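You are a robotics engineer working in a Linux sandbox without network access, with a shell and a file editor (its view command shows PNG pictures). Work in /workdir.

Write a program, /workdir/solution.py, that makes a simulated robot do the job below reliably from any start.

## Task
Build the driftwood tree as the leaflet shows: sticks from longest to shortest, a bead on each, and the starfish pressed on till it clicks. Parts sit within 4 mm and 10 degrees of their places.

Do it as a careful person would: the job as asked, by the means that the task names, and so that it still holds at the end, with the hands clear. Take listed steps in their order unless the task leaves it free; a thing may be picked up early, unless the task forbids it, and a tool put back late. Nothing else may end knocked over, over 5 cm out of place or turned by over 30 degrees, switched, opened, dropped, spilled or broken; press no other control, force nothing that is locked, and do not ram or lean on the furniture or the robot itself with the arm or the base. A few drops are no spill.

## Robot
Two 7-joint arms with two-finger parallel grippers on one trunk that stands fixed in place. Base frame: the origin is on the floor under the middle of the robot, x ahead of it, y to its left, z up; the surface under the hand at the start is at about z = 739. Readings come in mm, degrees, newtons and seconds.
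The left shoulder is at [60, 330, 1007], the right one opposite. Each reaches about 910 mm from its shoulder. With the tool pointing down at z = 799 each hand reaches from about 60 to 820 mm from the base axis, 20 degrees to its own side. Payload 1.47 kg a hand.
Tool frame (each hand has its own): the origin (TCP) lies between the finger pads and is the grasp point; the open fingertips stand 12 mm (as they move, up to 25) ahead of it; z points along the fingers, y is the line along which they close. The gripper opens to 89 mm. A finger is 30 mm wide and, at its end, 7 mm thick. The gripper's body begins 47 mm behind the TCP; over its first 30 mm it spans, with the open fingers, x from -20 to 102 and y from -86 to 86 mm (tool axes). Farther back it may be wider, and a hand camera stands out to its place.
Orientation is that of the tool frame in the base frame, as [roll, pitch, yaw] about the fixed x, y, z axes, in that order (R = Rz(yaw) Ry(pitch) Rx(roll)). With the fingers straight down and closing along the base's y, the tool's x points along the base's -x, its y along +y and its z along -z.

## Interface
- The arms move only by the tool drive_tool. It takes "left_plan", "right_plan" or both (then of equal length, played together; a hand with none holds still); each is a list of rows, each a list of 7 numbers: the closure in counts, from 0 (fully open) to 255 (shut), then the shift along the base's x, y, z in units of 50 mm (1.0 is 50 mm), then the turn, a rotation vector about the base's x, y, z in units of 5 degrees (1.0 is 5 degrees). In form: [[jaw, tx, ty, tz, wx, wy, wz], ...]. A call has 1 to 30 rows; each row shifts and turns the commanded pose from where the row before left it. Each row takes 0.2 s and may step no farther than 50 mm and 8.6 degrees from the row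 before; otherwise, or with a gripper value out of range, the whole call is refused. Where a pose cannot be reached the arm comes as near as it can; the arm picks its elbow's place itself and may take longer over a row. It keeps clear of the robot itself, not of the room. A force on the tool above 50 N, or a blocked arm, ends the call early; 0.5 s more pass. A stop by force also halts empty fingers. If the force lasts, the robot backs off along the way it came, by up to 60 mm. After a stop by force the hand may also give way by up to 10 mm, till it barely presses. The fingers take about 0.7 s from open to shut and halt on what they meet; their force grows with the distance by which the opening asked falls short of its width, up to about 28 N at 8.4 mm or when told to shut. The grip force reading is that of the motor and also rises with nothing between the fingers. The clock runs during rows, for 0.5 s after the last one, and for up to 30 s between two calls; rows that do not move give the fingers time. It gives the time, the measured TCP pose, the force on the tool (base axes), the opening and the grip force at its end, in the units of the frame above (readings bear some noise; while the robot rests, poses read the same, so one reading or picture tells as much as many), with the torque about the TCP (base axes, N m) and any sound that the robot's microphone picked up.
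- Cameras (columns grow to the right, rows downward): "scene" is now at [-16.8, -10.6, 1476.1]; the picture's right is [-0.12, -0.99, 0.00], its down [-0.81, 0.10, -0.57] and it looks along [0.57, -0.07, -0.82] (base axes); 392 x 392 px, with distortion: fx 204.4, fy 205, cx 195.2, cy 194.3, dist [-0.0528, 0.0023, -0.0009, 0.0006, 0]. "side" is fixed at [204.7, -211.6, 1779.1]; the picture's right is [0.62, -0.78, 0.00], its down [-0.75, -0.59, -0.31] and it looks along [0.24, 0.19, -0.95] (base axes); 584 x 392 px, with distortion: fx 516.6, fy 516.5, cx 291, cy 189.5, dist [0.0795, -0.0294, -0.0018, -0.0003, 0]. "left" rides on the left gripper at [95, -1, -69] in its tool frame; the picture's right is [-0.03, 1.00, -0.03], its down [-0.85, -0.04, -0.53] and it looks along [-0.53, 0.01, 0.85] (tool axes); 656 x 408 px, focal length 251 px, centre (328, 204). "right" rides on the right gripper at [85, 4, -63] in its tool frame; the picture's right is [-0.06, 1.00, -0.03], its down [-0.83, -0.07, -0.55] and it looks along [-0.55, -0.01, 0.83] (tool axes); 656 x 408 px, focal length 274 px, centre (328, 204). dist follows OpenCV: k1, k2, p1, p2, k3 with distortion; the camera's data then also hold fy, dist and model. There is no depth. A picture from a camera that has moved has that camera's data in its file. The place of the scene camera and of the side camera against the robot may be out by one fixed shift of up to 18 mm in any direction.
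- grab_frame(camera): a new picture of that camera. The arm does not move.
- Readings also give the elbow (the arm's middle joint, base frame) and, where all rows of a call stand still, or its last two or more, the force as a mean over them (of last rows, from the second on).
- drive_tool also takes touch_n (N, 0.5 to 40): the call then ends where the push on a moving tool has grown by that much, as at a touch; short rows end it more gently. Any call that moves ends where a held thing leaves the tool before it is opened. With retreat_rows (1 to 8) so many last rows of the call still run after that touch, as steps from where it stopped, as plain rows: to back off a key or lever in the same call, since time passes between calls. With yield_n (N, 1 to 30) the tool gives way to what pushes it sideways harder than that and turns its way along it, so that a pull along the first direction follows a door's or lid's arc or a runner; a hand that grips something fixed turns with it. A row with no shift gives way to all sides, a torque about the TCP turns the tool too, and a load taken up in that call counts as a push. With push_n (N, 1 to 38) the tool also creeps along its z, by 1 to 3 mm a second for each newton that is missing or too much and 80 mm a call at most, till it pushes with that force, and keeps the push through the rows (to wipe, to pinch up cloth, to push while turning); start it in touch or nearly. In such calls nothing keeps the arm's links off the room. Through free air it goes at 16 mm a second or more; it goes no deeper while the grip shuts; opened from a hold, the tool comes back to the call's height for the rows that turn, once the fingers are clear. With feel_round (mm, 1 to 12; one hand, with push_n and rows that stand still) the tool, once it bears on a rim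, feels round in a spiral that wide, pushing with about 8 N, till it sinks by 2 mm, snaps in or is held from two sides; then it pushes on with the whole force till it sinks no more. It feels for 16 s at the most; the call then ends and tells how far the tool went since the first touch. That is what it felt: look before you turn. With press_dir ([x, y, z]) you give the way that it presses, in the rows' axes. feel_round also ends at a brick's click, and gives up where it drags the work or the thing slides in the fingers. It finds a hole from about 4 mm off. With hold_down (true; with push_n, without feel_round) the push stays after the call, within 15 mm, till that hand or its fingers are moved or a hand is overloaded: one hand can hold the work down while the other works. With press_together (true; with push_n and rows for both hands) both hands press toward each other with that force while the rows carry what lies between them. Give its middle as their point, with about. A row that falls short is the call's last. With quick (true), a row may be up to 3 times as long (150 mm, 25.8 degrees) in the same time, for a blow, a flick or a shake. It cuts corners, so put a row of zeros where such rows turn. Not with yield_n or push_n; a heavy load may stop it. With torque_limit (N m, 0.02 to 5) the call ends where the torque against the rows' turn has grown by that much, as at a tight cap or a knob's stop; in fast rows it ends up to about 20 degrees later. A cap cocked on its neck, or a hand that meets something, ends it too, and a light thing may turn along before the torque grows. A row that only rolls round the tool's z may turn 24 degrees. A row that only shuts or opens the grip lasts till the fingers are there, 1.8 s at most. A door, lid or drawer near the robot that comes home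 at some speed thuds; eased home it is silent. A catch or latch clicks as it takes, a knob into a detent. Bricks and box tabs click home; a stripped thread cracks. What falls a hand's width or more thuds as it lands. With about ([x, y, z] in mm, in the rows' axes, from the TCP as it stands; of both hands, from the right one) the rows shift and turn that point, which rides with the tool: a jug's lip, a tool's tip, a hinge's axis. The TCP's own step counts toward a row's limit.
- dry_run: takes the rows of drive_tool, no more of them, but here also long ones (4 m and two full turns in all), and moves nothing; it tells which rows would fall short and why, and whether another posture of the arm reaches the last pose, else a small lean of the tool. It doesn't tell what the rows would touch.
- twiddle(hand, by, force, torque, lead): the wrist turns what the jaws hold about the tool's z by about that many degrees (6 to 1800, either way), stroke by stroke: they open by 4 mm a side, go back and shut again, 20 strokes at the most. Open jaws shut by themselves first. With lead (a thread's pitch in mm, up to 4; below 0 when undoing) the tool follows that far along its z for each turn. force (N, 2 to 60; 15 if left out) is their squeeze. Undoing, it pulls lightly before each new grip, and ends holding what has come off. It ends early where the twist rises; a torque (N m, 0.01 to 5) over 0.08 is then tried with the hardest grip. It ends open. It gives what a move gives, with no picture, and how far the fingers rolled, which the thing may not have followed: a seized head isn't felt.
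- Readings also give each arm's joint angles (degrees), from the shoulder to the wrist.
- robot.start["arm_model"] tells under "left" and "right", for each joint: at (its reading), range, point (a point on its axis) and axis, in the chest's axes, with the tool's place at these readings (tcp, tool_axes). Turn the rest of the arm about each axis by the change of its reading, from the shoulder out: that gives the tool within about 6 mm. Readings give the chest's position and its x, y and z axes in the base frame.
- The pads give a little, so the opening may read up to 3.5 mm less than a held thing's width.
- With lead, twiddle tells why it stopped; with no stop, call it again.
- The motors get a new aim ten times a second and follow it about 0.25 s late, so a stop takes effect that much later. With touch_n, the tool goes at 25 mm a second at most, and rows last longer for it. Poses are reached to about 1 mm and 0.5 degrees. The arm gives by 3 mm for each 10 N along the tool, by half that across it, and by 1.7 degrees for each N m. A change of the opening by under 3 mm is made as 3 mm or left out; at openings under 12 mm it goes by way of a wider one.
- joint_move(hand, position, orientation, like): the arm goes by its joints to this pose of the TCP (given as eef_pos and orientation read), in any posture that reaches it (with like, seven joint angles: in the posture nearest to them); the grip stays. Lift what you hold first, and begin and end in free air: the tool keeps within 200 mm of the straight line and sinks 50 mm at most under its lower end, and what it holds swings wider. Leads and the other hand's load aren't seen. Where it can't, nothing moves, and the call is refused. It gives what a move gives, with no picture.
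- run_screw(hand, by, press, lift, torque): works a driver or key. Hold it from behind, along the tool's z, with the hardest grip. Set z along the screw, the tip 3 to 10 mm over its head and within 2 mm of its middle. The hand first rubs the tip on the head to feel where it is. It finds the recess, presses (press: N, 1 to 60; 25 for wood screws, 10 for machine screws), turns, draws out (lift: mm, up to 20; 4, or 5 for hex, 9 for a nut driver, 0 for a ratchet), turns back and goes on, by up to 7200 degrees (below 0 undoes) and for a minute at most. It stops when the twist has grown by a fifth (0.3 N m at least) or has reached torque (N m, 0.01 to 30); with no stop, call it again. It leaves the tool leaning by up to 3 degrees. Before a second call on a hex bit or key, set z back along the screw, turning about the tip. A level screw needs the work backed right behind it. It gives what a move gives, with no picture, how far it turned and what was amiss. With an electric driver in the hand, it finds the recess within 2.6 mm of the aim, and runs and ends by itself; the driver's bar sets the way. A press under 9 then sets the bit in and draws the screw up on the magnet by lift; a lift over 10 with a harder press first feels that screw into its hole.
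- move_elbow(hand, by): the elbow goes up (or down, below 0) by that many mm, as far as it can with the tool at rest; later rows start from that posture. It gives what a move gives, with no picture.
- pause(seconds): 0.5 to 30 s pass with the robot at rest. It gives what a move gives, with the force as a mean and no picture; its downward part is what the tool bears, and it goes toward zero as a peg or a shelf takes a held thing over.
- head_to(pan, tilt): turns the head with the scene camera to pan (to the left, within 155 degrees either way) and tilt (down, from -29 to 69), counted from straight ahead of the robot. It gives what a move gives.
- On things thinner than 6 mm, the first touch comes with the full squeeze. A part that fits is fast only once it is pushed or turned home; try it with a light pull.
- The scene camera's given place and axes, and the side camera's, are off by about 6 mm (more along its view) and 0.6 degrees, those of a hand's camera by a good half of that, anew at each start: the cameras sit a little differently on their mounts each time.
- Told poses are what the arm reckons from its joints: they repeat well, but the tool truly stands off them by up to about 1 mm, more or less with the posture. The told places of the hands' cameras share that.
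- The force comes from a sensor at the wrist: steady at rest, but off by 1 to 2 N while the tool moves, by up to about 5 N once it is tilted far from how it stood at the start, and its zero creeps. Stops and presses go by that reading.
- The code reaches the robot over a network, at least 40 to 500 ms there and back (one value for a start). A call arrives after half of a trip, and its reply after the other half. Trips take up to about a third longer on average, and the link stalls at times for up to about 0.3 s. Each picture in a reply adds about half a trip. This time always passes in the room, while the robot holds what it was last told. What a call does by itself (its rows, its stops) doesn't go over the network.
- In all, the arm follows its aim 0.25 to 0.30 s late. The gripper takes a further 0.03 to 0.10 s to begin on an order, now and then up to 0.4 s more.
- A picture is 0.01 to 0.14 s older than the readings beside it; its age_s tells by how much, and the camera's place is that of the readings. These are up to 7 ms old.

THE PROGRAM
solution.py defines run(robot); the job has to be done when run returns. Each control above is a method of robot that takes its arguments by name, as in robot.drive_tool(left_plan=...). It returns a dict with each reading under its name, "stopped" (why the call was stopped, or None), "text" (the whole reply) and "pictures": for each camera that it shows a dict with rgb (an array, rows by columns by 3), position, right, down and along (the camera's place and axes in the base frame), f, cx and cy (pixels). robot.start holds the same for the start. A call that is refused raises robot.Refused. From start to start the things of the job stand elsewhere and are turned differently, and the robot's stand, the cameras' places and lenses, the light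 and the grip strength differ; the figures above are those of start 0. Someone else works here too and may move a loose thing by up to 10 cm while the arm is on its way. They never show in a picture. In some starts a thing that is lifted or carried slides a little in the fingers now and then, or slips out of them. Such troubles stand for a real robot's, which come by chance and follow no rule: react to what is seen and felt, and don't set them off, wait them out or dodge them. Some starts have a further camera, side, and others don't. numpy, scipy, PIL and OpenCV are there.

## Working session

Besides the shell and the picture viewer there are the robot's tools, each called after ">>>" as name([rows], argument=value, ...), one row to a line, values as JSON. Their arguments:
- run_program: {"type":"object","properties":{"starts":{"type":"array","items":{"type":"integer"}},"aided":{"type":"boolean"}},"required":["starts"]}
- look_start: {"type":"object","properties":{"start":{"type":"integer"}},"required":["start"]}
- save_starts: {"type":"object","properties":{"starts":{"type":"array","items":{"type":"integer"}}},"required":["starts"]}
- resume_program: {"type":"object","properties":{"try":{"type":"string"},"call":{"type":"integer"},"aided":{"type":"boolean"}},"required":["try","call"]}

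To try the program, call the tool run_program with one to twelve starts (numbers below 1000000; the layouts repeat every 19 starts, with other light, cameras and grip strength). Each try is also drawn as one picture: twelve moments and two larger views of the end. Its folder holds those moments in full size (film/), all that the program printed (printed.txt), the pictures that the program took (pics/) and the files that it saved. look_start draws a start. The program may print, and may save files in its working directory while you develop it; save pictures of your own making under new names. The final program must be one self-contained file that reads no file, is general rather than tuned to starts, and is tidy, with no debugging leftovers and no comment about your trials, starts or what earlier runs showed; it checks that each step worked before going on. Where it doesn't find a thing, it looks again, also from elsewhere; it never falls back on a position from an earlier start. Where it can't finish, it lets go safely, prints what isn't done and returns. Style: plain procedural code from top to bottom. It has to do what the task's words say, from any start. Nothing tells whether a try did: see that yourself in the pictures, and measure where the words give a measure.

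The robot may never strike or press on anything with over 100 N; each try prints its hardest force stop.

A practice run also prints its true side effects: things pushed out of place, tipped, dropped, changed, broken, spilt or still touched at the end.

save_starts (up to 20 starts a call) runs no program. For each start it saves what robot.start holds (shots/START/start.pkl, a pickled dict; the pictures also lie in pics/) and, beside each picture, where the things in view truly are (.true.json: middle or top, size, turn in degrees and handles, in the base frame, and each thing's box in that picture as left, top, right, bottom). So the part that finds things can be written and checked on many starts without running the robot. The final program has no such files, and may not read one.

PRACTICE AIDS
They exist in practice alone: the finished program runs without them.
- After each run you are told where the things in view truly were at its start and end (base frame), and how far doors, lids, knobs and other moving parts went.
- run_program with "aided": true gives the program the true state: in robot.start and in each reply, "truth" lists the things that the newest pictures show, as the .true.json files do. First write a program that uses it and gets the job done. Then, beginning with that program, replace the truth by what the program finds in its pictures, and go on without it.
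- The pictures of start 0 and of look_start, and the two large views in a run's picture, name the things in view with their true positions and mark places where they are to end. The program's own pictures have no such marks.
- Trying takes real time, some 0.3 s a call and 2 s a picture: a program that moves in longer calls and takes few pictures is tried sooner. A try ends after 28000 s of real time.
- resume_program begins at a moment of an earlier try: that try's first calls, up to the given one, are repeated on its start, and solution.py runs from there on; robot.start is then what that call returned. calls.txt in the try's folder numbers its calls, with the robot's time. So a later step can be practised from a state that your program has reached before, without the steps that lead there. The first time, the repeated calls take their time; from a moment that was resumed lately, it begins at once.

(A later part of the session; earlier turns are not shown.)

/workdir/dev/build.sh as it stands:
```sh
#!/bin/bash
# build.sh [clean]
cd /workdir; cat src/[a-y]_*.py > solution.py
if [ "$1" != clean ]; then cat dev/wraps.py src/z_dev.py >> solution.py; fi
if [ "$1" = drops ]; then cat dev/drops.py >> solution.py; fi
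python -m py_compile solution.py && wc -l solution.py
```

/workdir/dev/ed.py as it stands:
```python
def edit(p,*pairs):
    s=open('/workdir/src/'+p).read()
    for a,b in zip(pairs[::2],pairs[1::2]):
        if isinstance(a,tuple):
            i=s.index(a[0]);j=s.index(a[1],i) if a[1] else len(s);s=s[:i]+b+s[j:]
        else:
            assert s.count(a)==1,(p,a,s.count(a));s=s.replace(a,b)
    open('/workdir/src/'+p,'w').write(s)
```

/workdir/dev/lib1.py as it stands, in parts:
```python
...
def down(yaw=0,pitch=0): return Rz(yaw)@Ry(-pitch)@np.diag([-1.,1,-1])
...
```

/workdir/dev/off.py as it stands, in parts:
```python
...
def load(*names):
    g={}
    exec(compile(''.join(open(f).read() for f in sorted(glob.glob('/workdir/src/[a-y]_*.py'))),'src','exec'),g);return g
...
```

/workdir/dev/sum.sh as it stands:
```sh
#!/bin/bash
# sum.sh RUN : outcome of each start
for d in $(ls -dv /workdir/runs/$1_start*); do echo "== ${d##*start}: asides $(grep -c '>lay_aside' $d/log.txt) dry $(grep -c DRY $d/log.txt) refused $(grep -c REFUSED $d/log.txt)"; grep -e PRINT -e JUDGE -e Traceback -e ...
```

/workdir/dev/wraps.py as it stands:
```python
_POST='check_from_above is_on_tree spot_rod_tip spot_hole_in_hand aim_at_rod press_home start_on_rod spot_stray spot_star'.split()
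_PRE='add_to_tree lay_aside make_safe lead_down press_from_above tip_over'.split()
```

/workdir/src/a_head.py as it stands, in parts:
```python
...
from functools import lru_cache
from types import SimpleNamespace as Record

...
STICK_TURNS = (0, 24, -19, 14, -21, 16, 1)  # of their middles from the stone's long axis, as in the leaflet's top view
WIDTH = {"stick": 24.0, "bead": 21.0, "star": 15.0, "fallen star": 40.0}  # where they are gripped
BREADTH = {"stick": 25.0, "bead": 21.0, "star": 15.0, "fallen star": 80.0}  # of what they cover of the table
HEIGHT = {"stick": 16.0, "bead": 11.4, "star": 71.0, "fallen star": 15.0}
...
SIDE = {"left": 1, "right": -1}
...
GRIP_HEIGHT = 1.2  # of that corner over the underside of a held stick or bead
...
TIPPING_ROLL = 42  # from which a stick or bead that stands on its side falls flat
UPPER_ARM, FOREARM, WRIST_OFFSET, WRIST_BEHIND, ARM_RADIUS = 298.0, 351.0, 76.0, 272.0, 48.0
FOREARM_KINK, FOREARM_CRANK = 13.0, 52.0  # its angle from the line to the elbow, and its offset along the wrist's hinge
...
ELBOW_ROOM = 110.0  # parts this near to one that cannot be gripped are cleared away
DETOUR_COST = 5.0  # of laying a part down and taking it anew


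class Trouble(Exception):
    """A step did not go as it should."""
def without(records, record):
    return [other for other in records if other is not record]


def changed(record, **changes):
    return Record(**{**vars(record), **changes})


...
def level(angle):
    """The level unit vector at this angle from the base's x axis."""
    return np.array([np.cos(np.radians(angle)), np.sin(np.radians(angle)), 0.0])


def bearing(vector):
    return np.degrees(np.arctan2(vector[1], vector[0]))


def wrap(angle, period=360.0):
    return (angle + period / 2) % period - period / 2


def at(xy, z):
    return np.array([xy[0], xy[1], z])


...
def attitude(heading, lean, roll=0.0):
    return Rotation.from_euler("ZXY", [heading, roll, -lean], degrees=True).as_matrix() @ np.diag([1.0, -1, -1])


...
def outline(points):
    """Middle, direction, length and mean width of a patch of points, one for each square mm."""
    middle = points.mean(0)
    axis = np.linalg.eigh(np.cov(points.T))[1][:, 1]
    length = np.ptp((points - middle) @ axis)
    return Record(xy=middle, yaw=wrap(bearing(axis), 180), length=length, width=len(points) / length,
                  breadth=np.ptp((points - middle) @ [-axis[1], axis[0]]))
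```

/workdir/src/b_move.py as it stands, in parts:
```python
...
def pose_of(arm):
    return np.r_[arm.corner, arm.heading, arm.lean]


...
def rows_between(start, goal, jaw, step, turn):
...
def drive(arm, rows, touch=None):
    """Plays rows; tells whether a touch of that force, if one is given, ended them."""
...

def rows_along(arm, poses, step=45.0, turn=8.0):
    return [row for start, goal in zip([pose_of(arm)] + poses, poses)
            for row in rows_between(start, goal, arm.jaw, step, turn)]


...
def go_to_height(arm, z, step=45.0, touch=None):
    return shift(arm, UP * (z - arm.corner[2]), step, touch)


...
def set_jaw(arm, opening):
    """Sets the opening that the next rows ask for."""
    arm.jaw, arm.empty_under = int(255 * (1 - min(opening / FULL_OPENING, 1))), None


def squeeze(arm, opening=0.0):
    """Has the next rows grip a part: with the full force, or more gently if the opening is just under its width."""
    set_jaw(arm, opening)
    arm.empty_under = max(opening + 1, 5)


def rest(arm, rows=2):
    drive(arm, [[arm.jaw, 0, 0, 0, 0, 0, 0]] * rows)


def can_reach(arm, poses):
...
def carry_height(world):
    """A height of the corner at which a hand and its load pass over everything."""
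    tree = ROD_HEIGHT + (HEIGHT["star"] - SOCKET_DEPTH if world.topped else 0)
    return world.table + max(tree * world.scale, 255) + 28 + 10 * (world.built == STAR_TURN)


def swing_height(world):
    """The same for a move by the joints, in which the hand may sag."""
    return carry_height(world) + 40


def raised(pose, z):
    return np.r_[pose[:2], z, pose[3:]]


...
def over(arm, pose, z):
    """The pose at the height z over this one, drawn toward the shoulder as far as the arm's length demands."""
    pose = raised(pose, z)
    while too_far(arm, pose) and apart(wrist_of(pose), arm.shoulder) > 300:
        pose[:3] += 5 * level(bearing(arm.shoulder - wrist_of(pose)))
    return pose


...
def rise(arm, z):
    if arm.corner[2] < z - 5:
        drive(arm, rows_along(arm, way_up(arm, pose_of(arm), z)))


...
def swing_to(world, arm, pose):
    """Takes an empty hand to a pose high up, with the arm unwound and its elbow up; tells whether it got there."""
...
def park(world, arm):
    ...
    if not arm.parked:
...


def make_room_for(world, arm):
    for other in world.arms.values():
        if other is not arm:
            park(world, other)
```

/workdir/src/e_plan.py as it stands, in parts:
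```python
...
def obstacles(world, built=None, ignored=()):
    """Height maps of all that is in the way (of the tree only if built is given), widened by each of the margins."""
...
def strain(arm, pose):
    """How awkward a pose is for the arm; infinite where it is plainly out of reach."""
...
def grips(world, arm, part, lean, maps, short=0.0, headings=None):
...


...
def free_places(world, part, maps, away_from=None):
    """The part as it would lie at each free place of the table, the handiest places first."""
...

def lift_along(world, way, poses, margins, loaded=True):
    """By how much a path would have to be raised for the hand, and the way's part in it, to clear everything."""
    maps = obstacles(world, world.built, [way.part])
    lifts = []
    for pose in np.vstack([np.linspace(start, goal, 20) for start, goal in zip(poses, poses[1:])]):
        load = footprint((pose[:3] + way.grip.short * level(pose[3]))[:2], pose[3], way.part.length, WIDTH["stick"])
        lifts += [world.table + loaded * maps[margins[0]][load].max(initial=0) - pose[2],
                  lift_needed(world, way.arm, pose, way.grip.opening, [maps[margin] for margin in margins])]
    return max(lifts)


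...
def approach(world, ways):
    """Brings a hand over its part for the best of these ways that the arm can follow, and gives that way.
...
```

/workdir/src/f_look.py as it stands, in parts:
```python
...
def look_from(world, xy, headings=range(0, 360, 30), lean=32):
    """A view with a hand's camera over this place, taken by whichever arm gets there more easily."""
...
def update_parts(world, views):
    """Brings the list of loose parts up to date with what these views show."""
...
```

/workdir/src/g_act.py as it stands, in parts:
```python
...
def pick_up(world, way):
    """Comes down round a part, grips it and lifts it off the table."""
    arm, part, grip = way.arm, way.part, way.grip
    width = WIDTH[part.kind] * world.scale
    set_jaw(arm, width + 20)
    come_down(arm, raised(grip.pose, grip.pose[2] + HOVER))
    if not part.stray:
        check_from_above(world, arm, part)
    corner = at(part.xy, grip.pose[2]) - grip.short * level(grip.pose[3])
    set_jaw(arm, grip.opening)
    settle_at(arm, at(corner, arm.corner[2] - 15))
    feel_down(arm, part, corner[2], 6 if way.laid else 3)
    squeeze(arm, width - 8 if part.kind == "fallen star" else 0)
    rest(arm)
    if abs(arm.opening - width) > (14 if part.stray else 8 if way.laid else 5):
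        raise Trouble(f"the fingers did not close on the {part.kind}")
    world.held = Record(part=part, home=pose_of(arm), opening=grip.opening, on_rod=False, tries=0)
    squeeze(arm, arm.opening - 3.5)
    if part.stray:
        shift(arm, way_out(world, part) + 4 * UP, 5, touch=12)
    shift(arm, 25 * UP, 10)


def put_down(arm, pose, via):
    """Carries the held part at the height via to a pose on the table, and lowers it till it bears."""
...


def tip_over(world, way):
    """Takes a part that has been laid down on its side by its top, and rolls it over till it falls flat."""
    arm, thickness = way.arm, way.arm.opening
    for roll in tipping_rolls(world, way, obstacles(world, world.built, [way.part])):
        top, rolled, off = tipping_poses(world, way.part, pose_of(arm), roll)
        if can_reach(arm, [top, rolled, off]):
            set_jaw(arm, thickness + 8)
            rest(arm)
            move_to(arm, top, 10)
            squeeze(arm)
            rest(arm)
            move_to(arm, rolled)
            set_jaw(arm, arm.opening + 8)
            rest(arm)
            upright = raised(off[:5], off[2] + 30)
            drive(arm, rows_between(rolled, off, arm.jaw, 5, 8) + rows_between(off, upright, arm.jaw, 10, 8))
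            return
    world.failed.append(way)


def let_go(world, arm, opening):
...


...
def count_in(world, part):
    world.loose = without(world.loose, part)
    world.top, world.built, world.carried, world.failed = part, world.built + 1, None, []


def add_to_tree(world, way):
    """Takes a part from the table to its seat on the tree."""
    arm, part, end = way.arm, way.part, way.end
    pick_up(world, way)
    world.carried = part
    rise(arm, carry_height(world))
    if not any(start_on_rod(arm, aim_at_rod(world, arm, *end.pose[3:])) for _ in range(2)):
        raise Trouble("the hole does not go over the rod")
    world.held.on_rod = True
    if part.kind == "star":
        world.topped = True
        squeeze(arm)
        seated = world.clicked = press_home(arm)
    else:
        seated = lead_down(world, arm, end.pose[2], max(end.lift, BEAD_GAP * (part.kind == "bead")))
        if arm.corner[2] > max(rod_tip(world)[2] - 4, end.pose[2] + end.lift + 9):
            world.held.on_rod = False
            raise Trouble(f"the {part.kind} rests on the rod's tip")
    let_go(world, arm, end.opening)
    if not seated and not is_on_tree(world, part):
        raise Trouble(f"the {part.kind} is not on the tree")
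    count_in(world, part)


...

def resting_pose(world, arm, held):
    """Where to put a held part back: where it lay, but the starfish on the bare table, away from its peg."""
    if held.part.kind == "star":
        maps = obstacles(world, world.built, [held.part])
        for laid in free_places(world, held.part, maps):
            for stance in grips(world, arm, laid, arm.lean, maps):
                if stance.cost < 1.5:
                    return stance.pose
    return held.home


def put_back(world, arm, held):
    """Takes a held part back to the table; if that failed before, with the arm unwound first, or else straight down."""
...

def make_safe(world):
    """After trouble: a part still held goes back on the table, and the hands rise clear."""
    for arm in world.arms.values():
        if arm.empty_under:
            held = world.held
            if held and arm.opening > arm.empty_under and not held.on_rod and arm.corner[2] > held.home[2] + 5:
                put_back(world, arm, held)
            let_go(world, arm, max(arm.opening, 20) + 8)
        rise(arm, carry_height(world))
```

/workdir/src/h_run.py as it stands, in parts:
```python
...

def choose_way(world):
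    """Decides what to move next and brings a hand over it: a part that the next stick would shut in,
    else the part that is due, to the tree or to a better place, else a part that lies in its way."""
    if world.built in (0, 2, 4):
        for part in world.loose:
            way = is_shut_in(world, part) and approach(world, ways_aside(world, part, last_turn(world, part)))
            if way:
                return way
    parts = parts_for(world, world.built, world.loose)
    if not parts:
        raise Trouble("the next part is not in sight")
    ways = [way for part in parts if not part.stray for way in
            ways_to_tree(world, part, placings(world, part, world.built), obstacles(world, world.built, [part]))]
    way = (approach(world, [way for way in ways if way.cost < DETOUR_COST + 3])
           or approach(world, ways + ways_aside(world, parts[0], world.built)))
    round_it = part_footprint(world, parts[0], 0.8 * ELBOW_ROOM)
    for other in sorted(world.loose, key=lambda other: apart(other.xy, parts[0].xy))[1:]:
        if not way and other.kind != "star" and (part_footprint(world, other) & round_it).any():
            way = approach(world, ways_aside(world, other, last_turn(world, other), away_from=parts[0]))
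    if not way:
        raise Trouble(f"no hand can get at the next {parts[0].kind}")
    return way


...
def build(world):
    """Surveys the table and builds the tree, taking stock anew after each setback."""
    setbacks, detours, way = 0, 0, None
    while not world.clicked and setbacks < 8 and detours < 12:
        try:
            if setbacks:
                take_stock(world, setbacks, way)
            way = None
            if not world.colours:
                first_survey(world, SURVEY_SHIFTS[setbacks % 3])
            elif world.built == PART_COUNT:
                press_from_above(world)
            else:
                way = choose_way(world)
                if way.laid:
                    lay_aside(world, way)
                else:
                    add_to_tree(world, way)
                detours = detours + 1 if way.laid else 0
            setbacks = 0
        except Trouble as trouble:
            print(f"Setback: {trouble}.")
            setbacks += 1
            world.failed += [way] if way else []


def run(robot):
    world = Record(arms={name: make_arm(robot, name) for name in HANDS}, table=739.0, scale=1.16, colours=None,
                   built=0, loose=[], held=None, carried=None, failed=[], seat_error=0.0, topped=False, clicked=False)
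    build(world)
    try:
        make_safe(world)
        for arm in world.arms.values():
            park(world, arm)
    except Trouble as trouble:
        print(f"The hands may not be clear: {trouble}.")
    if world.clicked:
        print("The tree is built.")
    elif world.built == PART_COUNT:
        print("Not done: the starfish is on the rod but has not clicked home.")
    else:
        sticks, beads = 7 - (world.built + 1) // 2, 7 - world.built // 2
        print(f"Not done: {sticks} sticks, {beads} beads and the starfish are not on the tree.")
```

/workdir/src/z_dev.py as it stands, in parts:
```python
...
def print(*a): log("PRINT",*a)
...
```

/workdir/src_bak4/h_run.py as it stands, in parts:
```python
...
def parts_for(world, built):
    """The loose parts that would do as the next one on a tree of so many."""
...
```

```bash
cd /workdir && python - <<'E'
import sys;sys.path.insert(0,'dev')
from ed import edit
edit('a_head.py','from types import','from itertools import islice\nfrom types import',
'WIDTH = {"stick"','STICK_BENDS = (1, -1, 1, -1, 1, -1, 1)  # the sense of their slight S-bends in that view\nWIDTH = {"stick"',
'UPPER_ARM, FOREARM, WRIST_OFFSET','PASSING_LEAN, PASSING_SHORT = 45, 18.0  # of both grips on a stick that goes from hand to hand; short of its hole\nUPPER_ARM, FOREARM, WRIST_OFFSET'.replace('PASSING','HANDOVER'),
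'''    """Middle, direction, length and mean width of a patch of points, one for each square mm."""''','''    """Middle, direction, length, breadth and S-bend of a patch of points."""''',
'''    length = np.ptp((points - middle) @ axis)
    return Record(xy=middle, yaw=wrap(bearing(axis), 180), length=length, width=len(points) / length,
                  breadth=np.ptp((points - middle) @ [-axis[1], axis[0]]))''',
'''    along, across = [axis, [-axis[1], axis[0]]] @ (points - middle).T
    return Record(xy=middle, yaw=wrap(bearing(axis), 180), length=np.ptp(along), breadth=np.ptp(across),
                  bend=np.polyfit(2 * along / np.ptp(along), across, 3)[0])''')
edit('b_move.py','''def make_room_for(world, arm):
    for other in world.arms.values():
        if other is not arm:
            park(world, other)
''','''def other_arm(world, arm):
    return without(world.arms.values(), arm)[0]


def make_room_for(world, arm):
    park(world, other_arm(world, arm))
''','''def rows_along(arm, poses, step=45.0, turn=8.0):
    return [row for start, goal in zip([pose_of(arm)] + poses, poses)
            for row in rows_between(start, goal, arm.jaw, step, turn)]
''','''def rows_through(poses, jaw, step=45.0, turn=8.0):
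    return [row for start, goal in zip(poses, poses[1:]) for row in rows_between(start, goal, jaw, step, turn)]


def rows_along(arm, poses, step=45.0, turn=8.0):
    return rows_through([pose_of(arm)] + poses, arm.jaw, step, turn)
''')
edit('e_plan.py','''def lift_along(world''','''def resting_poses(world, arm, part, lean, short):
    """Easy poses in which a hand lays a part down at a free place, if it holds it with that lean and so far short."""
    maps = obstacles(world, world.built, [part])
    for laid in free_places(world, part, maps):
        yield from (stance.pose for stance in grips(world, arm, laid, lean, maps, short) if stance.cost < 3)


def ways_over(world, stick):
    """The ways to grip a stick for passing it to the other hand, where that one can lay it down."""
    maps, hold = obstacles(world, world.built, [stick]), (HANDOVER_LEAN, HANDOVER_SHORT)
    return [Record(arm=arm, part=stick, grip=grip, end=grip, laid=stick, cost=grip.cost)
            for arm in world.arms.values() if list(islice(resting_poses(world, other_arm(world, arm), stick, *hold), 1))
            for grip in grips(world, arm, stick, HANDOVER_LEAN, maps, HANDOVER_SHORT) if grip.cost < 10]


def handover_path(world, arm, taking):
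    """The poses by which a hand goes to meet the other one. The stick then slopes up from the hand that gives it,
    and the one that takes it is upside down."""
    heading, slope = -90 * SIDE[arm.name], 90 - HANDOVER_LEAN
    middle = np.array([400, 0, swing_height(world) + 90])
    grip = [-HANDOVER_SHORT, 0, HEIGHT["stick"] * world.scale / 2 - GRIP_HEIGHT]
    roll = 180 * SIDE[arm.name] * taking * ROLL_SENSE
    corner = middle + attitude(heading, slope, roll) @ grip
    back = corner - 120 * level(heading)
    return [np.r_[back, heading, HANDOVER_LEAN], np.r_[back, heading, 90, roll], np.r_[corner, heading, 90, roll]]


def lift_along(world''')
edit('g_act.py','world.held = Record(part=part, home=pose_of(arm), opening=grip.opening, on_rod=False, tries=0)','world.held = Record(arm=arm, part=part, home=pose_of(arm), short=grip.short, on_rod=False, tries=0)',
('def resting_pose(world','def make_safe'),'''def put_back(world, held):
    """Takes a held part to a free place of the table by a way that the arm can follow, unwinding the arm if need be."""
    arm, high = held.arm, carry_height(world)
    poses = islice(resting_poses(world, arm, held.part, held.home[4], held.short), 40)
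    poses = sorted(poses, key=lambda pose: strain(arm, pose) + abs(pose[3] - arm.heading) / 60)[::4]
    wound_up = held.tries or not np.allclose(attitude(arm.heading, arm.lean), arm.axes, atol=0.1)
    held.tries += 1
    make_room_for(world, arm)
    for unwind in (wound_up, True) if held.tries <= 3 else ():
        for pose in poses:
            if unwind and not swing_to(world, arm, over(arm, pose, swing_height(world))):
                continue
            if can_reach(arm, [over(arm, pose_of(arm), high), over(arm, pose, high), raised(pose, pose[2] - 9)]):
                held.part.xy = (pose[:3] + held.short * level(pose[3]))[:2]
                put_down(arm, pose, high)
                return
    if held.tries <= 4:
        go_to_height(arm, held.home[2], touch=5)


def turn_over(world, way):
    """Passes a stick to the other hand, which takes it from below and lays it down on its other face."""
    giver, taker, width = way.arm, other_arm(world, way.arm), WIDTH["stick"] * world.scale
    paths = {arm.name: handover_path(world, arm, arm is taker) for arm in (giver, taker)}
    pick_up(world, way)
    rise(giver, paths[giver.name][0][2])
    set_jaw(taker, width + 24)
    if not all(swing_to(world, arm, paths[arm.name][0]) for arm in (giver, taker)):
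        raise Trouble("the hands do not get together")
    drive(taker, rows_along(taker, paths[taker.name][1:2]))
    drive(giver, rows_along(giver, paths[giver.name][1:]))
    if not drive(taker, rows_through(paths[taker.name][1:], taker.jaw), touch=6):
        set_jaw(taker, 0)
        rest(taker)
    if abs(taker.opening - width) < 8:
        squeeze(taker, taker.opening - 3.5)
        world.held.arm = taker
    holder, other = world.held.arm, other_arm(world, world.held.arm)
    set_jaw(other, width + 24)
    rest(other)
    for arm in (other, holder):
        drive(arm, rows_through(paths[arm.name][::-1], arm.jaw, 30))
        arm.heading = wrap(arm.heading)
    put_back(world, world.held)
    let_go(world, holder, width + 8)
    world.loose = without(world.loose, way.part)
    update_parts(world, [look_from(world, way.part.xy)])


''','''            if held and arm.opening > arm.empty_under and not held.on_rod and arm.corner[2] > held.home[2] + 5:
                put_back(world, arm, held)''','''            if held and arm.opening > arm.empty_under and not held.on_rod and arm.corner[2] > held.home[2] + 5:
                put_back(world, held)''',
'''    world.top, world.built, world.carried, world.failed = part, world.built + 1, None, []''','''    world.top, world.built, world.carried, world.failed, world.turnings = part, world.built + 1, None, [], 0''')
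edit('h_run.py','''def choose_way(world):''','''def way_to_turn_over(world):
    """If the stick that is due lies upside down, brings a hand over it for turning it, and gives that way."""
    for part in parts_for(world, world.built, world.loose):
        upside_down = part.kind == "stick" and not part.stray and part.bend * STICK_BENDS[part.number] < -0.5
        if upside_down and world.turnings < 5:
            world.turnings += 1
            return approach(world, ways_over(world, part))
    return None


def choose_way(world):''','''            else:
                way = choose_way(world)''','''            elif way := way_to_turn_over(world):
                turn_over(world, way)
            else:
                way = choose_way(world)''','''built=0, loose=[], held=None, carried=None, failed=[], seat_error=0.0, topped=False, clicked=False)''','''built=0, loose=[], held=None, carried=None, failed=[], turnings=0, seat_error=0.0,
                   topped=False, clicked=False)''')
E
grep -n "\.width\b\|held.opening" src/*.py; grep -n "def make_safe" -B3 src/g_act.py; cat dev/plan_sim.py | head -20; cat dev/fk.py | head -30; ls worlds | head -3
```

```text
310-    update_parts(world, [look_from(world, way.part.xy)])
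311-
312-
313:def make_safe(world):
import sys;sys.path.insert(0,'/workdir/dev')
from off import *
import time
def sim(w):
    for p in w.loose:p.stray=False
    out=[];w.tips=[at(w.stone.xy,w.table+247*w.scale)];w.topped=False;w.failed=[]
    G['approach']=lambda w,ways:min(ways,key=lambda a:a.cost,default=None)
    try:
        for _ in range(30):
            if w.built==15:break
            t=time.time();way=choose_way(w);part=way.part;t=time.time()-t
            if way.laid:
                out.append('[@%d ASIDE %s%s %s->%s lean %d sh %d g%.0f %.0f %.0fs]'%(w.built,part.kind[0],part.number if part.kind=='stick' else '',part.xy.astype(int),way.laid.xy.astype(int),way.grip.pose[4],way.grip.short,way.grip.cost,way.cost,t))
                part.xy,part.yaw=way.laid.xy,way.laid.yaw
            else:
                if way.cost>4.5 or way.end.lift or w.built==14: out.append('%s%d%s:%.0f+%.0f%s'%(part.kind[:4],w.built,way.arm.name[0],way.grip.cost,way.end.cost,' LIFT%d'%way.end.lift if way.end.lift else ''))
                w.loose=[p for p in w.loose if p is not part];w.built+=1
            for a in w.arms.values():a.parked=a is not way.arm
    except Trouble as e: out.append('FAIL@%d '%w.built+str(e))
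    return out
import sys;sys.path.insert(0,'/workdir/dev')
from off import *
import re
S0=pickle.load(open('/workdir/shots/0/start.pkl','rb'))
def fk(h,q,chest=None):
    m=S0['arm_model'][h];P=np.array(m['point']+[m['tcp']],float);A=np.array(m['axis'],float)
    for j in range(7):
        R=Rotation.from_rotvec(A[j]*(q[j]-m['at'][j]),degrees=True);P[j+1:]=P[j]+R.apply(P[j+1:]-P[j])
        if j<6:A[j+1:]=R.apply(A[j+1:])
    return P+S0['chest position'],A
def moves(d):
    for l in open(f'/workdir/runs/{d}/log.txt'):
        m=re.search(r'^(\d+) .*mv ([lr]) \[(.*?)\] (\S+) F.*\(([-0-9 ]+)\) el',l)
        if m: yield int(m[1]),{'l':'left','r':'right'}[m[2]],np.array(eval(m[3])),float(m[4]),np.array(m[5].split(),float)
if __name__=='__main__':
    P,A=fk('right',[16,61,52,77,15,58,-102]);print(P.round(),A.round(2))
    tip=np.array([491,5,981.]);u=A[4];t=(tip-P[4])@u;print(t,tip-P[4]-t*u,np.linalg.norm(tip-P[4]-t*u))
    rows=[]
    for d in [f.split('/')[-2] for f in glob.glob('/workdir/runs/01[67]*/log.txt')]:
        for n,h,c,hd,q in moves(d):
            if c[2]>860:continue
            P,A=fk(h,q);back=P[0]-P[4];b=back/np.linalg.norm(back);u=A[4]*np.sign(A[4]@b)
            up=UP-b*b[2];up/=np.linalg.norm(up);sd=np.cross(b,up)
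            rows.append((np.linalg.norm(back),np.degrees(np.arccos(u@b)),SIDE[h]*np.degrees(np.arctan2(u@sd,u@up)),SIDE[h]*wrap(hd-bearing(-back)),P[3][2]))
    rows=np.array(rows)
    for lo in range(200,660,60):
        r=rows[(rows[:,0]>=lo)&(rows[:,0]<lo+60)]
        if len(r):print(lo,len(r),'bend',np.percentile(r[:,1],[0,100]).round(),'swivel',np.percentile(r[:,2],[0,5,50,95,100]).round(),'elbow z min',r[:,4].min().round())
    for lo in range(-150,150,30):
        r=rows[(rows[:,3]>=lo)&(rows[:,3]<lo+30)]
0.pkl
1.pkl
10.pkl
```

```bash
cd /workdir && python - <<'E'
import sys;sys.path.insert(0,'dev')
from ed import edit
edit('e_plan.py','''    heading, slope = -90 * SIDE[arm.name], 90 - HANDOVER_LEAN
''','''    heading, slope, roll = -90 * SIDE[arm.name], 90 - HANDOVER_LEAN, -180 * SIDE[arm.name] * taking
''','''    roll = 180 * SIDE[arm.name] * taking * ROLL_SENSE
''','')
E
sed -n 20,30p dev/plan_sim.py; cat dev/both.sh; cat > dev/over_sim.py <<'E'
import sys;sys.path.insert(0,'/workdir/dev')
from off import *
import time
for i in map(int,sys.argv[1:]):
    w=pickle.load(open(f'/workdir/worlds/{i}.pkl','rb'))
    for p in w.loose:p.stray=False
    w.tips=[at(w.stone.xy,w.table+247*w.scale)];w.topped=False;w.failed=[];o=[]
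    for b in range(14):
        w.built=b;p=parts_for(w,b,w.loose)[0]
        if b%2==0:
            t=time.time();W=ways_over(w,p);o.append('%s%s'%('%.0f'%min(x.cost for x in W) if W else '-','(%.0fs)'%(time.time()-t) if time.time()-t>2 else ''))
        w.loose=without(w.loose,p)
    print(i,*o,end=' | ')
E
python dev/over_sim.py $(seq 0 18)
```

```text
    return out
if __name__=='__main__':
    for f in sys.argv[1:]:
        t=time.time();print(f,*sim(pickle.load(open(f'worlds/{f}.pkl' if f.isdigit() else f,'rb'))),round(time.time()-t),'s',flush=True)
#!/bin/bash
export OMP_NUM_THREADS=1 OPENBLAS_NUM_THREADS=1
python $1 $(seq 0 9) > /tmp/a.txt 2>&1 &  python $1 $(seq 10 18) > /tmp/b.txt 2>&1; wait; cat /tmp/a.txt /tmp/b.txt
0 - 0 2 1 0 0 0 | 1 1 1 - - - 0 1 | 2 0 - 4 1 - 1 2 | 3 1 0 - - 1 - 1 | 4 0 2 1 - - 1 - | 5 - 0 1 - - 2 - | 6 - 2 2 5 1 5 - | 7 - - 6 2 1 2 5 | 8 0 0 - - 2 0 - | 9 2 - 5 1 1 - 2 | 10 2 3 - - 2 2 1 | 11 - 0 - 7 1 1 0 | 12 3 0 - 0 - - 1 | 13 0 2 - 0 4 2 0 | 14 2 - 2 1 0 1 - | 15 - 5 1 2 1 - 1 | 16 5 - - 1 0 1 0 | 17 2 1 2 - 1 3 1 | 18 1 1 1 5 2 - - | 
```

```bash
cd /workdir && python - <<'E'
import sys;sys.path.insert(0,'dev')
from ed import edit
edit('a_head.py',('HANDOVER_LEAN, HANDOVER_SHORT','UPPER_ARM, FOREARM, WRIST_OFFSET'),'HANDOVER_HOLDS = ((45, 18), (30, 24), (58, 18), (15, 34), (0, 43))  # leans, and how far short of the stick\'s hole\n')
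edit('e_plan.py',('def ways_over','def lift_along'),'''def taking_hold(world, arm, stick):
    """The lean, and how far short of the hole, with which a hand can take a stick over and then lay it down."""
    return next((hold for hold in HANDOVER_HOLDS[:3] for _ in resting_poses(world, arm, stick, *hold)), None)


def ways_over(world, stick):
    """The ways to grip a stick for passing it to the other hand."""
    maps = obstacles(world, world.built, [stick])
    starts = [(arm, [grip for lean, short in HANDOVER_HOLDS for grip in grips(world, arm, stick, lean, maps, short)])
              for arm in world.arms.values()]
    return [Record(arm=arm, part=stick, grip=grip, end=grip, laid=stick, cost=grip.cost + grip.short / 10)
            for arm, own in starts if own and taking_hold(world, other_arm(world, arm), stick) for grip in own]


def handover_path(world, arm, lean, short, from_below):
    """The poses by which a hand goes to meet the other one, at a stick that slopes up from the hand that gives it."""
    heading, slope, roll = -90 * SIDE[arm.name], 45, -180 * SIDE[arm.name] * from_below
    grip = [-short, 0, HEIGHT["stick"] * world.scale / 2 - GRIP_HEIGHT]
    corner = at((400, 0), swing_height(world) + 110) + attitude(heading, slope, roll) @ grip
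    back, meeting = corner - 120 * level(heading), [heading, lean + slope, roll]
    return [np.r_[back, heading, lean], np.r_[back, meeting], np.r_[corner, meeting]]


''')
edit('g_act.py',('''    paths = {arm.name: handover_path''','''    put_back(world, world.held)'''),'''    giver.path = handover_path(world, giver, way.grip.pose[4], way.grip.short, from_below=False)
    taker.path = handover_path(world, taker, *taking_hold(world, taker, way.part), from_below=True)
    pick_up(world, way)
    rise(giver, giver.path[0][2])
    if not all(swing_to(world, arm, arm.path[0]) for arm in (giver, taker)):
        raise Trouble("the hands do not get together")
    set_jaw(taker, width + 24)
    drive(taker, rows_along(taker, taker.path[1:2]))
    drive(giver, rows_along(giver, giver.path[1:]))
    if not drive(taker, rows_through(taker.path[1:], taker.jaw), touch=6):
        set_jaw(taker, 0)
        rest(taker)
    if abs(taker.opening - width) < 8:
        squeeze(taker, taker.opening - 3.5)
        world.held.arm, (world.held.home[4], world.held.short) = taker, taking_hold(world, taker, way.part)
    holder, other = world.held.arm, other_arm(world, world.held.arm)
    set_jaw(other, width + 24)
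    rest(other)
    for arm in (other, holder):
        drive(arm, rows_through(arm.path[::-1], arm.jaw, 30))
        arm.heading = wrap(arm.heading)
''')
edit('g_act.py','''    giver.path = handover_path''','''    lean, short = taking_hold(world, taker, way.part)
    giver.path = handover_path''','''taker, *taking_hold(world, taker, way.part), from_below''','''taker, lean, short, from_below''',
'''        world.held.arm, (world.held.home[4], world.held.short) = taker, taking_hold(world, taker, way.part)
''','''        world.held = changed(world.held, arm=taker, lean=lean, short=short)
''','Record(arm=arm, part=part, home=pose_of(arm), short=grip.short, on_rod=False, tries=0)','Record(arm=arm, part=part, z=arm.corner[2], lean=grip.pose[4], short=grip.short, on_rod=False, tries=0)',
'held.part, held.home[4], held.short','held.part, held.lean, held.short','go_to_height(arm, held.home[2], touch=5)','go_to_height(arm, held.z, touch=5)','arm.corner[2] > held.home[2] + 5','arm.corner[2] > held.z + 5',
'''            upright = raised(off[:5], off[2] + 30)
            drive(arm, rows_between(rolled, off, arm.jaw, 5, 8) + rows_between(off, upright, arm.jaw, 10, 8))''','''            drive(arm, rows_through([rolled, off, raised(off[:5], off[2] + 30)], arm.jaw, 5))''')
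E
grep -n "\.home" src/*.py; python dev/over_sim.py $(seq 0 18); sed -i "s/_PRE='add_to_tree/_PRE='turn_over put_back square_up add_to_tree/" dev/wraps.py; cat > dev/flip.py <<'E'

# ---- dev only: every stick counts as upside down
STICK_BENDS=tuple(-b for b in STICK_BENDS)
E
dev/build.sh && cat dev/flip.py >> solution.py
```

```text
0 4 2 4 3 2 2 2 | 1 3 3 6 6 4 2 3 | 2 2 4 4 3 3 3 3 | 3 3 2 6 17 3 - 3 | 4 2 3 3 27 5 3 7 | 5 5 2 3 9 2 4 21 | 6 4 4 4 4 3 3 5 | 7 4 5 6 2 3 3 5 | 8 2 2 4 4 4 2 7 | 9 3 16 4 3 3 6 3 | 10 4 5 4 4 3 4 3 | 11 7 2 4 9 3 2 2 | 12 4 2 7 2 4 42 3 | 13 2 4 3 2 6 4 2 | 14 4 3 3 3 2 3 3 | 15 4 3 3 3 2 8 3 | 16 5 7 3 2 2 2 2 | 17 3 3 4 17 3 4 3 | 18 3 3 3 7 3 4 6 | 1808 solution.py
```

>>> run_program(starts=[303,306], aided=true)

```text
start 303: the program ran to its end; ended at 1399 s after 796 calls; force stops 0; side effects: none; picture: runs/056_start303/film.png
truly, at the start (base frame, mm): stone tree base middle [523.0, 59.0, 870.0], turned -69.0 degrees; driftwood stick middle [414.0, 206.0, 746.0], turned 91.0 degrees; sea glass bead middle [326.0, 307.0, 744.0], turned 73.0 degrees; driftwood stick middle [517.0, 258.0, 746.0], turned 98.0 degrees; sea glass bead middle [404.0, -15.0, 744.0], turned -43.0 degrees; driftwood stick middle [457.0, -133.0, 746.0], turned 4.0 degrees; sea glass bead middle [384.0, 63.0, 744.0], turned 71.0 degrees; driftwood stick middle [629.0, 265.0, 746.0], turned -87.0 degrees; sea glass bead middle [609.0, 70.0, 744.0], turned 136.0 degrees; driftwood stick middle [579.0, 237.0, 746.0], turned 82.0 degrees; sea glass bead middle [344.0, -141.0, 744.0], turned 26.0 degrees; driftwood stick middle [456.0, 333.0, 746.0], turned -75.0 degrees; sea glass bead middle [479.0, 211.0, 744.0], turned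 -90.0 degrees; driftwood stick middle [713.0, -218.0, 746.0], turned -11.0 degrees; sea glass bead middle [334.0, 7.0, 744.0], turned 54.0 degrees; starfish topper middle [553.0, -181.0, 790.0], turned 34.0 degrees
truly, at the end (base frame, mm): stone tree base middle [523.0, 59.0, 870.0], turned -69.0 degrees; driftwood stick middle [522.0, 59.0, 787.0], turned 111.0 degrees; sea glass bead middle [523.0, 59.0, 802.0], turned 57.0 degrees; driftwood stick middle [522.0, 59.0, 817.0], turned 134.0 degrees; sea glass bead middle [522.0, 59.0, 831.0], turned -13.0 degrees; driftwood stick middle [523.0, 59.0, 846.0], turned -89.0 degrees; sea glass bead middle [523.0, 59.0, 861.0], turned 48.0 degrees; driftwood stick middle [523.0, 59.0, 876.0], turned -55.0 degrees; sea glass bead middle [522.0, 59.0, 890.0], turned 166.0 degrees; driftwood stick middle [523.0, 59.0, 905.0], turned 90.0 degrees; sea glass bead middle [523.0, 59.0, 920.0], turned 58.0 degrees; driftwood stick middle [523.0, 58.0, 935.0], turned -53.0 degrees; sea glass bead middle [523.0, 59.0, 949.0], turned -75.0 degrees; driftwood stick middle [522.0, 58.0, 964.0], turned 113.0 degrees; sea glass bead middle [522.0, 59.0, 979.0], turned 111.0 degrees; starfish topper middle [523.0, 59.0, 1025.0], turned 111.0 degrees
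solution.py:152: RuntimeWarning: invalid value encountered in arcsin
  arm.lean = np.degrees(np.arcsin(arm.axes[2, 0]))

start 306: the program ran to its end; ended at 1538 s after 760 calls; force stops 0; side effects: none; picture: runs/056_start306/film.png
truly, at the start (base frame, mm): stone tree base middle [541.0, 76.0, 865.0], turned -90.0 degrees; driftwood stick middle [332.0, 225.0, 749.0], turned -96.0 degrees; sea glass bead middle [504.0, -191.0, 746.0], turned 91.0 degrees; driftwood stick middle [499.0, 246.0, 749.0], turned -86.0 degrees; sea glass bead middle [372.0, -76.0, 746.0], turned 83.0 degrees; driftwood stick middle [666.0, -139.0, 749.0], turned -88.0 degrees; sea glass bead middle [315.0, 95.0, 746.0], turned 178.0 degrees; driftwood stick middle [595.0, -142.0, 749.0], turned 89.0 degrees; sea glass bead middle [444.0, -12.0, 746.0], turned 29.0 degrees; driftwood stick middle [631.0, 268.0, 748.0], turned 103.0 degrees; sea glass bead middle [437.0, 83.0, 746.0], turned -79.0 degrees; driftwood stick middle [446.0, 186.0, 749.0], turned -61.0 degrees; sea glass bead middle [405.0, -148.0, 746.0], turned -122.0 degrees; driftwood stick middle [587.0, 237.0, 749.0], turned -80.0 degrees; sea glass bead middle [389.0, -265.0, 746.0], turned 50.0 degrees; starfish topper middle [535.0, -91.0, 790.0], turned 58.0 degrees
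truly, at the end (base frame, mm): stone tree base middle [541.0, 77.0, 865.0], turned -90.0 degrees; driftwood stick middle [541.0, 78.0, 787.0], turned -87.0 degrees; sea glass bead middle [541.0, 77.0, 968.0], turned 123.0 degrees; driftwood stick middle [540.0, 77.0, 815.0], turned -63.0 degrees; sea glass bead middle [540.0, 77.0, 912.0], turned 111.0 degrees; driftwood stick middle [540.0, 77.0, 843.0], turned -106.0 degrees; sea glass bead middle [540.0, 77.0, 940.0], turned 147.0 degrees; driftwood stick middle [541.0, 77.0, 870.0], turned 106.0 degrees; sea glass bead middle [541.0, 77.0, 884.0], turned 33.0 degrees; driftwood stick middle [541.0, 78.0, 898.0], turned 72.0 degrees; sea glass bead middle [540.0, 77.0, 829.0], turned -82.0 degrees; driftwood stick middle [541.0, 77.0, 926.0], turned -71.0 degrees; sea glass bead middle [540.0, 77.0, 856.0], turned -87.0 degrees; driftwood stick middle [541.0, 77.0, 954.0], turned -85.0 degrees; sea glass bead middle [540.0, 77.0, 801.0], turned 79.0 degrees; starfish topper middle [541.0, 77.0, 1011.0], turned 92.0 degrees
solution.py:152: RuntimeWarning: invalid value encountered in arcsin
  arm.lean = np.degrees(np.arcsin(arm.axes[2, 0]))
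```

```bash
cd /workdir && dev/sum.sh 056 24; grep -c ">turn_over" runs/056*/log.txt
```

```text
== 303: asides 1 dry 0 refused 0
795 1398 The tree is built.
795 1398 JUDGE 0:+0/z-1 T180 1:-1/z+0 T180 2:-1/z-1 T180 3:+0/z+0 T180 4:+0/z-1 T180 5:+0/z+0 T180 6:+1/z-1 T180 7:+0/z+0 loose ()
795 1398 END real 1355.45 cpu 38.59
== 306: asides 0 dry 0 refused 0
759 1537 The tree is built.
759 1537 JUDGE 0:+3/z+0 T180 1:+3/z+0 T180 2:+3/z+0 T180 3:+2/z-1 T180 4:+3/z+0 T180 5:+3/z+0 T180 6:+4/z+0 T180 7:+2/z+1 loose ()
759 1537 END real 1367.31 cpu 28.78
runs/056_start303/log.txt:7
runs/056_start306/log.txt:7
```

```bash
cd /workdir && python - <<'E'
import sys;sys.path.insert(0,'dev')
from ed import edit
edit('b_move.py','np.degrees(np.arcsin(arm.axes[2, 0]))','np.degrees(np.arctan2(arm.axes[2, 0], -arm.axes[2, 2]))')
E
rm -rf src_bak10; cp -r src src_bak10
grep -A34 ">turn_over" runs/056_start306/log.txt | tail -24 | grep -v " rest " | sed -E 's/  +/ /g; s/,//g' | cut -c1-125; for d in runs/056*; do grep -B7 ">put_back" $d/log.txt | awk 'NR%9==4' | sed -E 's/.*(F \([^)]*\) w [0-9.]+).*/\1/' | tr '\n' ';'; echo; done
```

```text
627 1293 mv l [581.6 258.9 740.3] -76 F (-0.2 -0.4 0.9) w 24.4 (-28 30 29 121 31 28 -106) el 1237 
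628 1295 mv l [581.2 258.7 765.4] -76 F (-0.2 -0.4 0.6) w 24.4 (-28 26 29 121 31 32 -104) el 1248 
629 1298 mv l [580.8 258.3 1153.3] -75 F (-0.2 -0.3 0.7) w 24.4 (-30 5 27 82 26 86 -78) el 1294 
630 1301 mv l [399.9 132.0 1152.4] -90 F (-0.2 -0.1 0.9) w 24.4 (48 -26 -25 112 16 79 -66) el 1290 
631 1303 mv r [400.7 -127.5 1192.2] 90 F (0.2 0.9 0.2) w 37.5 (49 -31 -30 113 26 77 -71) el 1281 
632 1309 mv r [400.1 -127.8 1192.5] 180 F (0.0 1.4 -0.1) w 48.3 (35 -30 -39 139 72 82 65) el 1280 
633 1312 mv l [400.1 12.1 1153.1] -90 F (-0.4 0.0 1.1) w 24.4 (67 -35 -39 135 61 48 -97) el 1269 
634 1318 mv r [399.4 -8.6 1193.0] -162 F (-0.4 1.5 0.4) w 48.3 (43 -26 -26 139 88 67 62) el 1291 
635 1320 mv r [399.1 -8.4 1193.0] 135 F (-1.5 1.4 0.5) w 23.2 (43 -26 -26 139 88 68 62) el 1291 
636 1322 mv l [399.8 11.8 1153.1] -90 F (-0.8 -0.3 1.2) w 48.3 (67 -35 -39 135 61 48 -97) el 1269 
637 1325 mv l [399.7 131.9 1153.1] -90 F (-0.2 -0.1 0.9) w 48.3 (47 -26 -24 112 16 79 -66) el 1289 
638 1332 mv r [399.9 -127.9 1193.8] 90 F (-0.2 1.0 -0.3) w 23.2 (51 -31 -31 113 25 77 -70) el 1279 
638 1332 >put_back {arm=right part={xy=[587.4 235.8] yaw=-75.49 bend=5.29 warm=0.48 green=-0.03 kind=stick colour=wood stray=
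639 1335 mv l [399.9 469.9 1064.6] 0 F (0.2 -0.5 0.9) w 48.3 (-26 -41 -2 141 14 56 -33) el 1260 
641 1339 mv r [435.5 21.8 782.4] 75 F (0.0 1.6 0.1) w 23.2 (64 16 -27 135 107 32 -133) el 1275 
642 1341 mv r [435.4 22.0 752.2] 75 F (-0.2 0.7 0.2) w 23.2 (63 21 -26 134 113 35 -138) el 1262 
643 1344 mv r [435.5 22.3 742.9] 75 F (0.1 1.0 0.3) w 23.2 (63 23 -26 133 115 36 -139) el 1257 stopped in row 9 (right hand):
644 1346 mv r [435.4 22.4 742.9] 75 F (0.1 1.2 0.0) w 32.4 (63 23 -26 133 115 36 -139) el 1258 
645 1347 mv r [435.1 22.0 763.2] 75 F (0.1 1.0 0.1) w 32.4 (63 19 -26 134 111 34 -136) el 1268 
646 1351 mv r [434.9 22.6 1063.4] 75 F (-0.1 1.0 0.0) w 32.4 (56 -18 -19 130 36 35 -62) el 1300 
647 1354 mv r [407.9 18.1 1064.5] 30 F (-0.2 1.1 0.0) w 32.4 (43 -19 4 127 -11 41 24) el 1301 
648 1355 mv r [407.9 18.2 1064.5] 30 F (-0.2 1.0 0.2) w 88.8 (43 -19 4 127 -11 41 24) el 1301 
650 1357 truth ((stone tre (541.0 76.0 865.0) -90.0 0))
F (-6.5 -0.7 5.2) w 25.1;F (-4.2 -0.7 5.2) w 25.1;F (-5.7 -1.2 4.8) w 25.1;F (-3.4 -0.9 5.1) w 25.1;F (-6.2 -0.9 4.8) w 25.5;F (-4.5 0.2 5.0) w 25.1;F (2.4 0.1 -0.3) w 25.1;
F (0.8 0.9 1.1) w 23.9;F (0.9 0.8 0.0) w 23.7;F (2.0 0.2 0.8) w 23.7;F (-1.0 -0.8 0.6) w 23.9;F (-2.6 1.4 0.6) w 23.7;F (0.8 2.2 0.4) w 23.9;F (-1.5 1.4 0.5) w 23.2;
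```

```bash
cd /workdir && python - <<'E'
import sys;sys.path.insert(0,'dev')
from ed import edit
edit('g_act.py',('def put_back(world','def turn_over'),'''def put_back(world, held):
    """Takes a held part to a free place of the table by a way that the arm can follow. If that has failed
    before, the arm is unwound first; at the last, the part goes straight down."""
    arm, high = held.arm, carry_height(world)
    held.tries += 1
    if held.tries == LAST_TRY:
        go_to_height(arm, held.z, touch=5)
        return
    make_room_for(world, arm)
    wound_up = held.tries > 1 or not np.allclose(attitude(arm.heading, arm.lean), arm.axes, atol=0.1)
    poses = islice(resting_poses(world, arm, held.part, held.lean, held.short), 40)
    for pose in sorted(poses, key=lambda pose: strain(arm, pose) + abs(pose[3] - arm.heading) / 60)[::4]:
        if wound_up and not swing_to(world, arm, over(arm, pose, swing_height(world))):
            continue
        if can_reach(arm, [over(arm, pose_of(arm), high), over(arm, pose, high), raised(pose, pose[2] - 9)]):
            held.part.xy = (pose[:3] + held.short * level(pose[3]))[:2]
            put_down(arm, pose, high)
            return
    raise Trouble(f"the arm finds no way to lay the {held.part.kind} down")


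''',('def make_safe','''        rise(arm, carry_height(world))
'''),'''def make_safe(world):
    """After trouble: a part still held goes back on the table, and the hands rise clear."""
    for arm in world.arms.values():
        if arm.empty_under:
            held = world.held
            aloft = held and arm.opening > arm.empty_under and not held.on_rod and arm.corner[2] > held.z + 5
            if aloft and held.tries < LAST_TRY:
                put_back(world, held)
            let_go(world, arm, max(arm.opening, 20) + 8)
''')
edit('a_head.py','''DETOUR_COST = 5.0  # of laying a part down and taking it anew
''','''DETOUR_COST = 5.0  # of laying a part down and taking it anew
LAST_TRY = 4  # at putting a held part back on the table
''')
E
tail -16 src/g_act.py; cat > dev/faults.py <<'E'

# ---- dev only: faults while a part is held
_aim=aim_at_rod;_F={0:1,1:1,6:2,9:3,14:1}
def aim_at_rod(w,arm,*a):
    r=_aim(w,arm,*a);k=_F.pop(w.built,0)
    if k: w.held.tries=k-1;raise Trouble("injected")
    return r
STICK_BENDS=(1,-1,1,-1,1,1,-1)
_hp=handover_path;_H={10:'miss',12:'far'}
def handover_path(w,arm,lean,short,from_below):
    p=_hp(w,arm,lean,short,from_below);k=from_below and _H.pop(w.built,0)
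    if k=='miss': p[2][0]+=14;p[1][0]+=14
    if k=='far': p[1][5]*=-1
    return p
E
dev/build.sh && cat dev/faults.py >> solution.py
```

```text
    world.loose = without(world.loose, way.part)
    update_parts(world, [look_from(world, way.part.xy)])


def make_safe(world):
    """After trouble: a part still held goes back on the table, and the hands rise clear."""
    for arm in world.arms.values():
        if arm.empty_under:
            held = world.held
            aloft = held and arm.opening > arm.empty_under and not held.on_rod and arm.corner[2] > held.z + 5
            if aloft and held.tries < LAST_TRY:
                put_back(world, held)
            let_go(world, arm, max(arm.opening, 20) + 8)
        rise(arm, carry_height(world))


1811 solution.py
```

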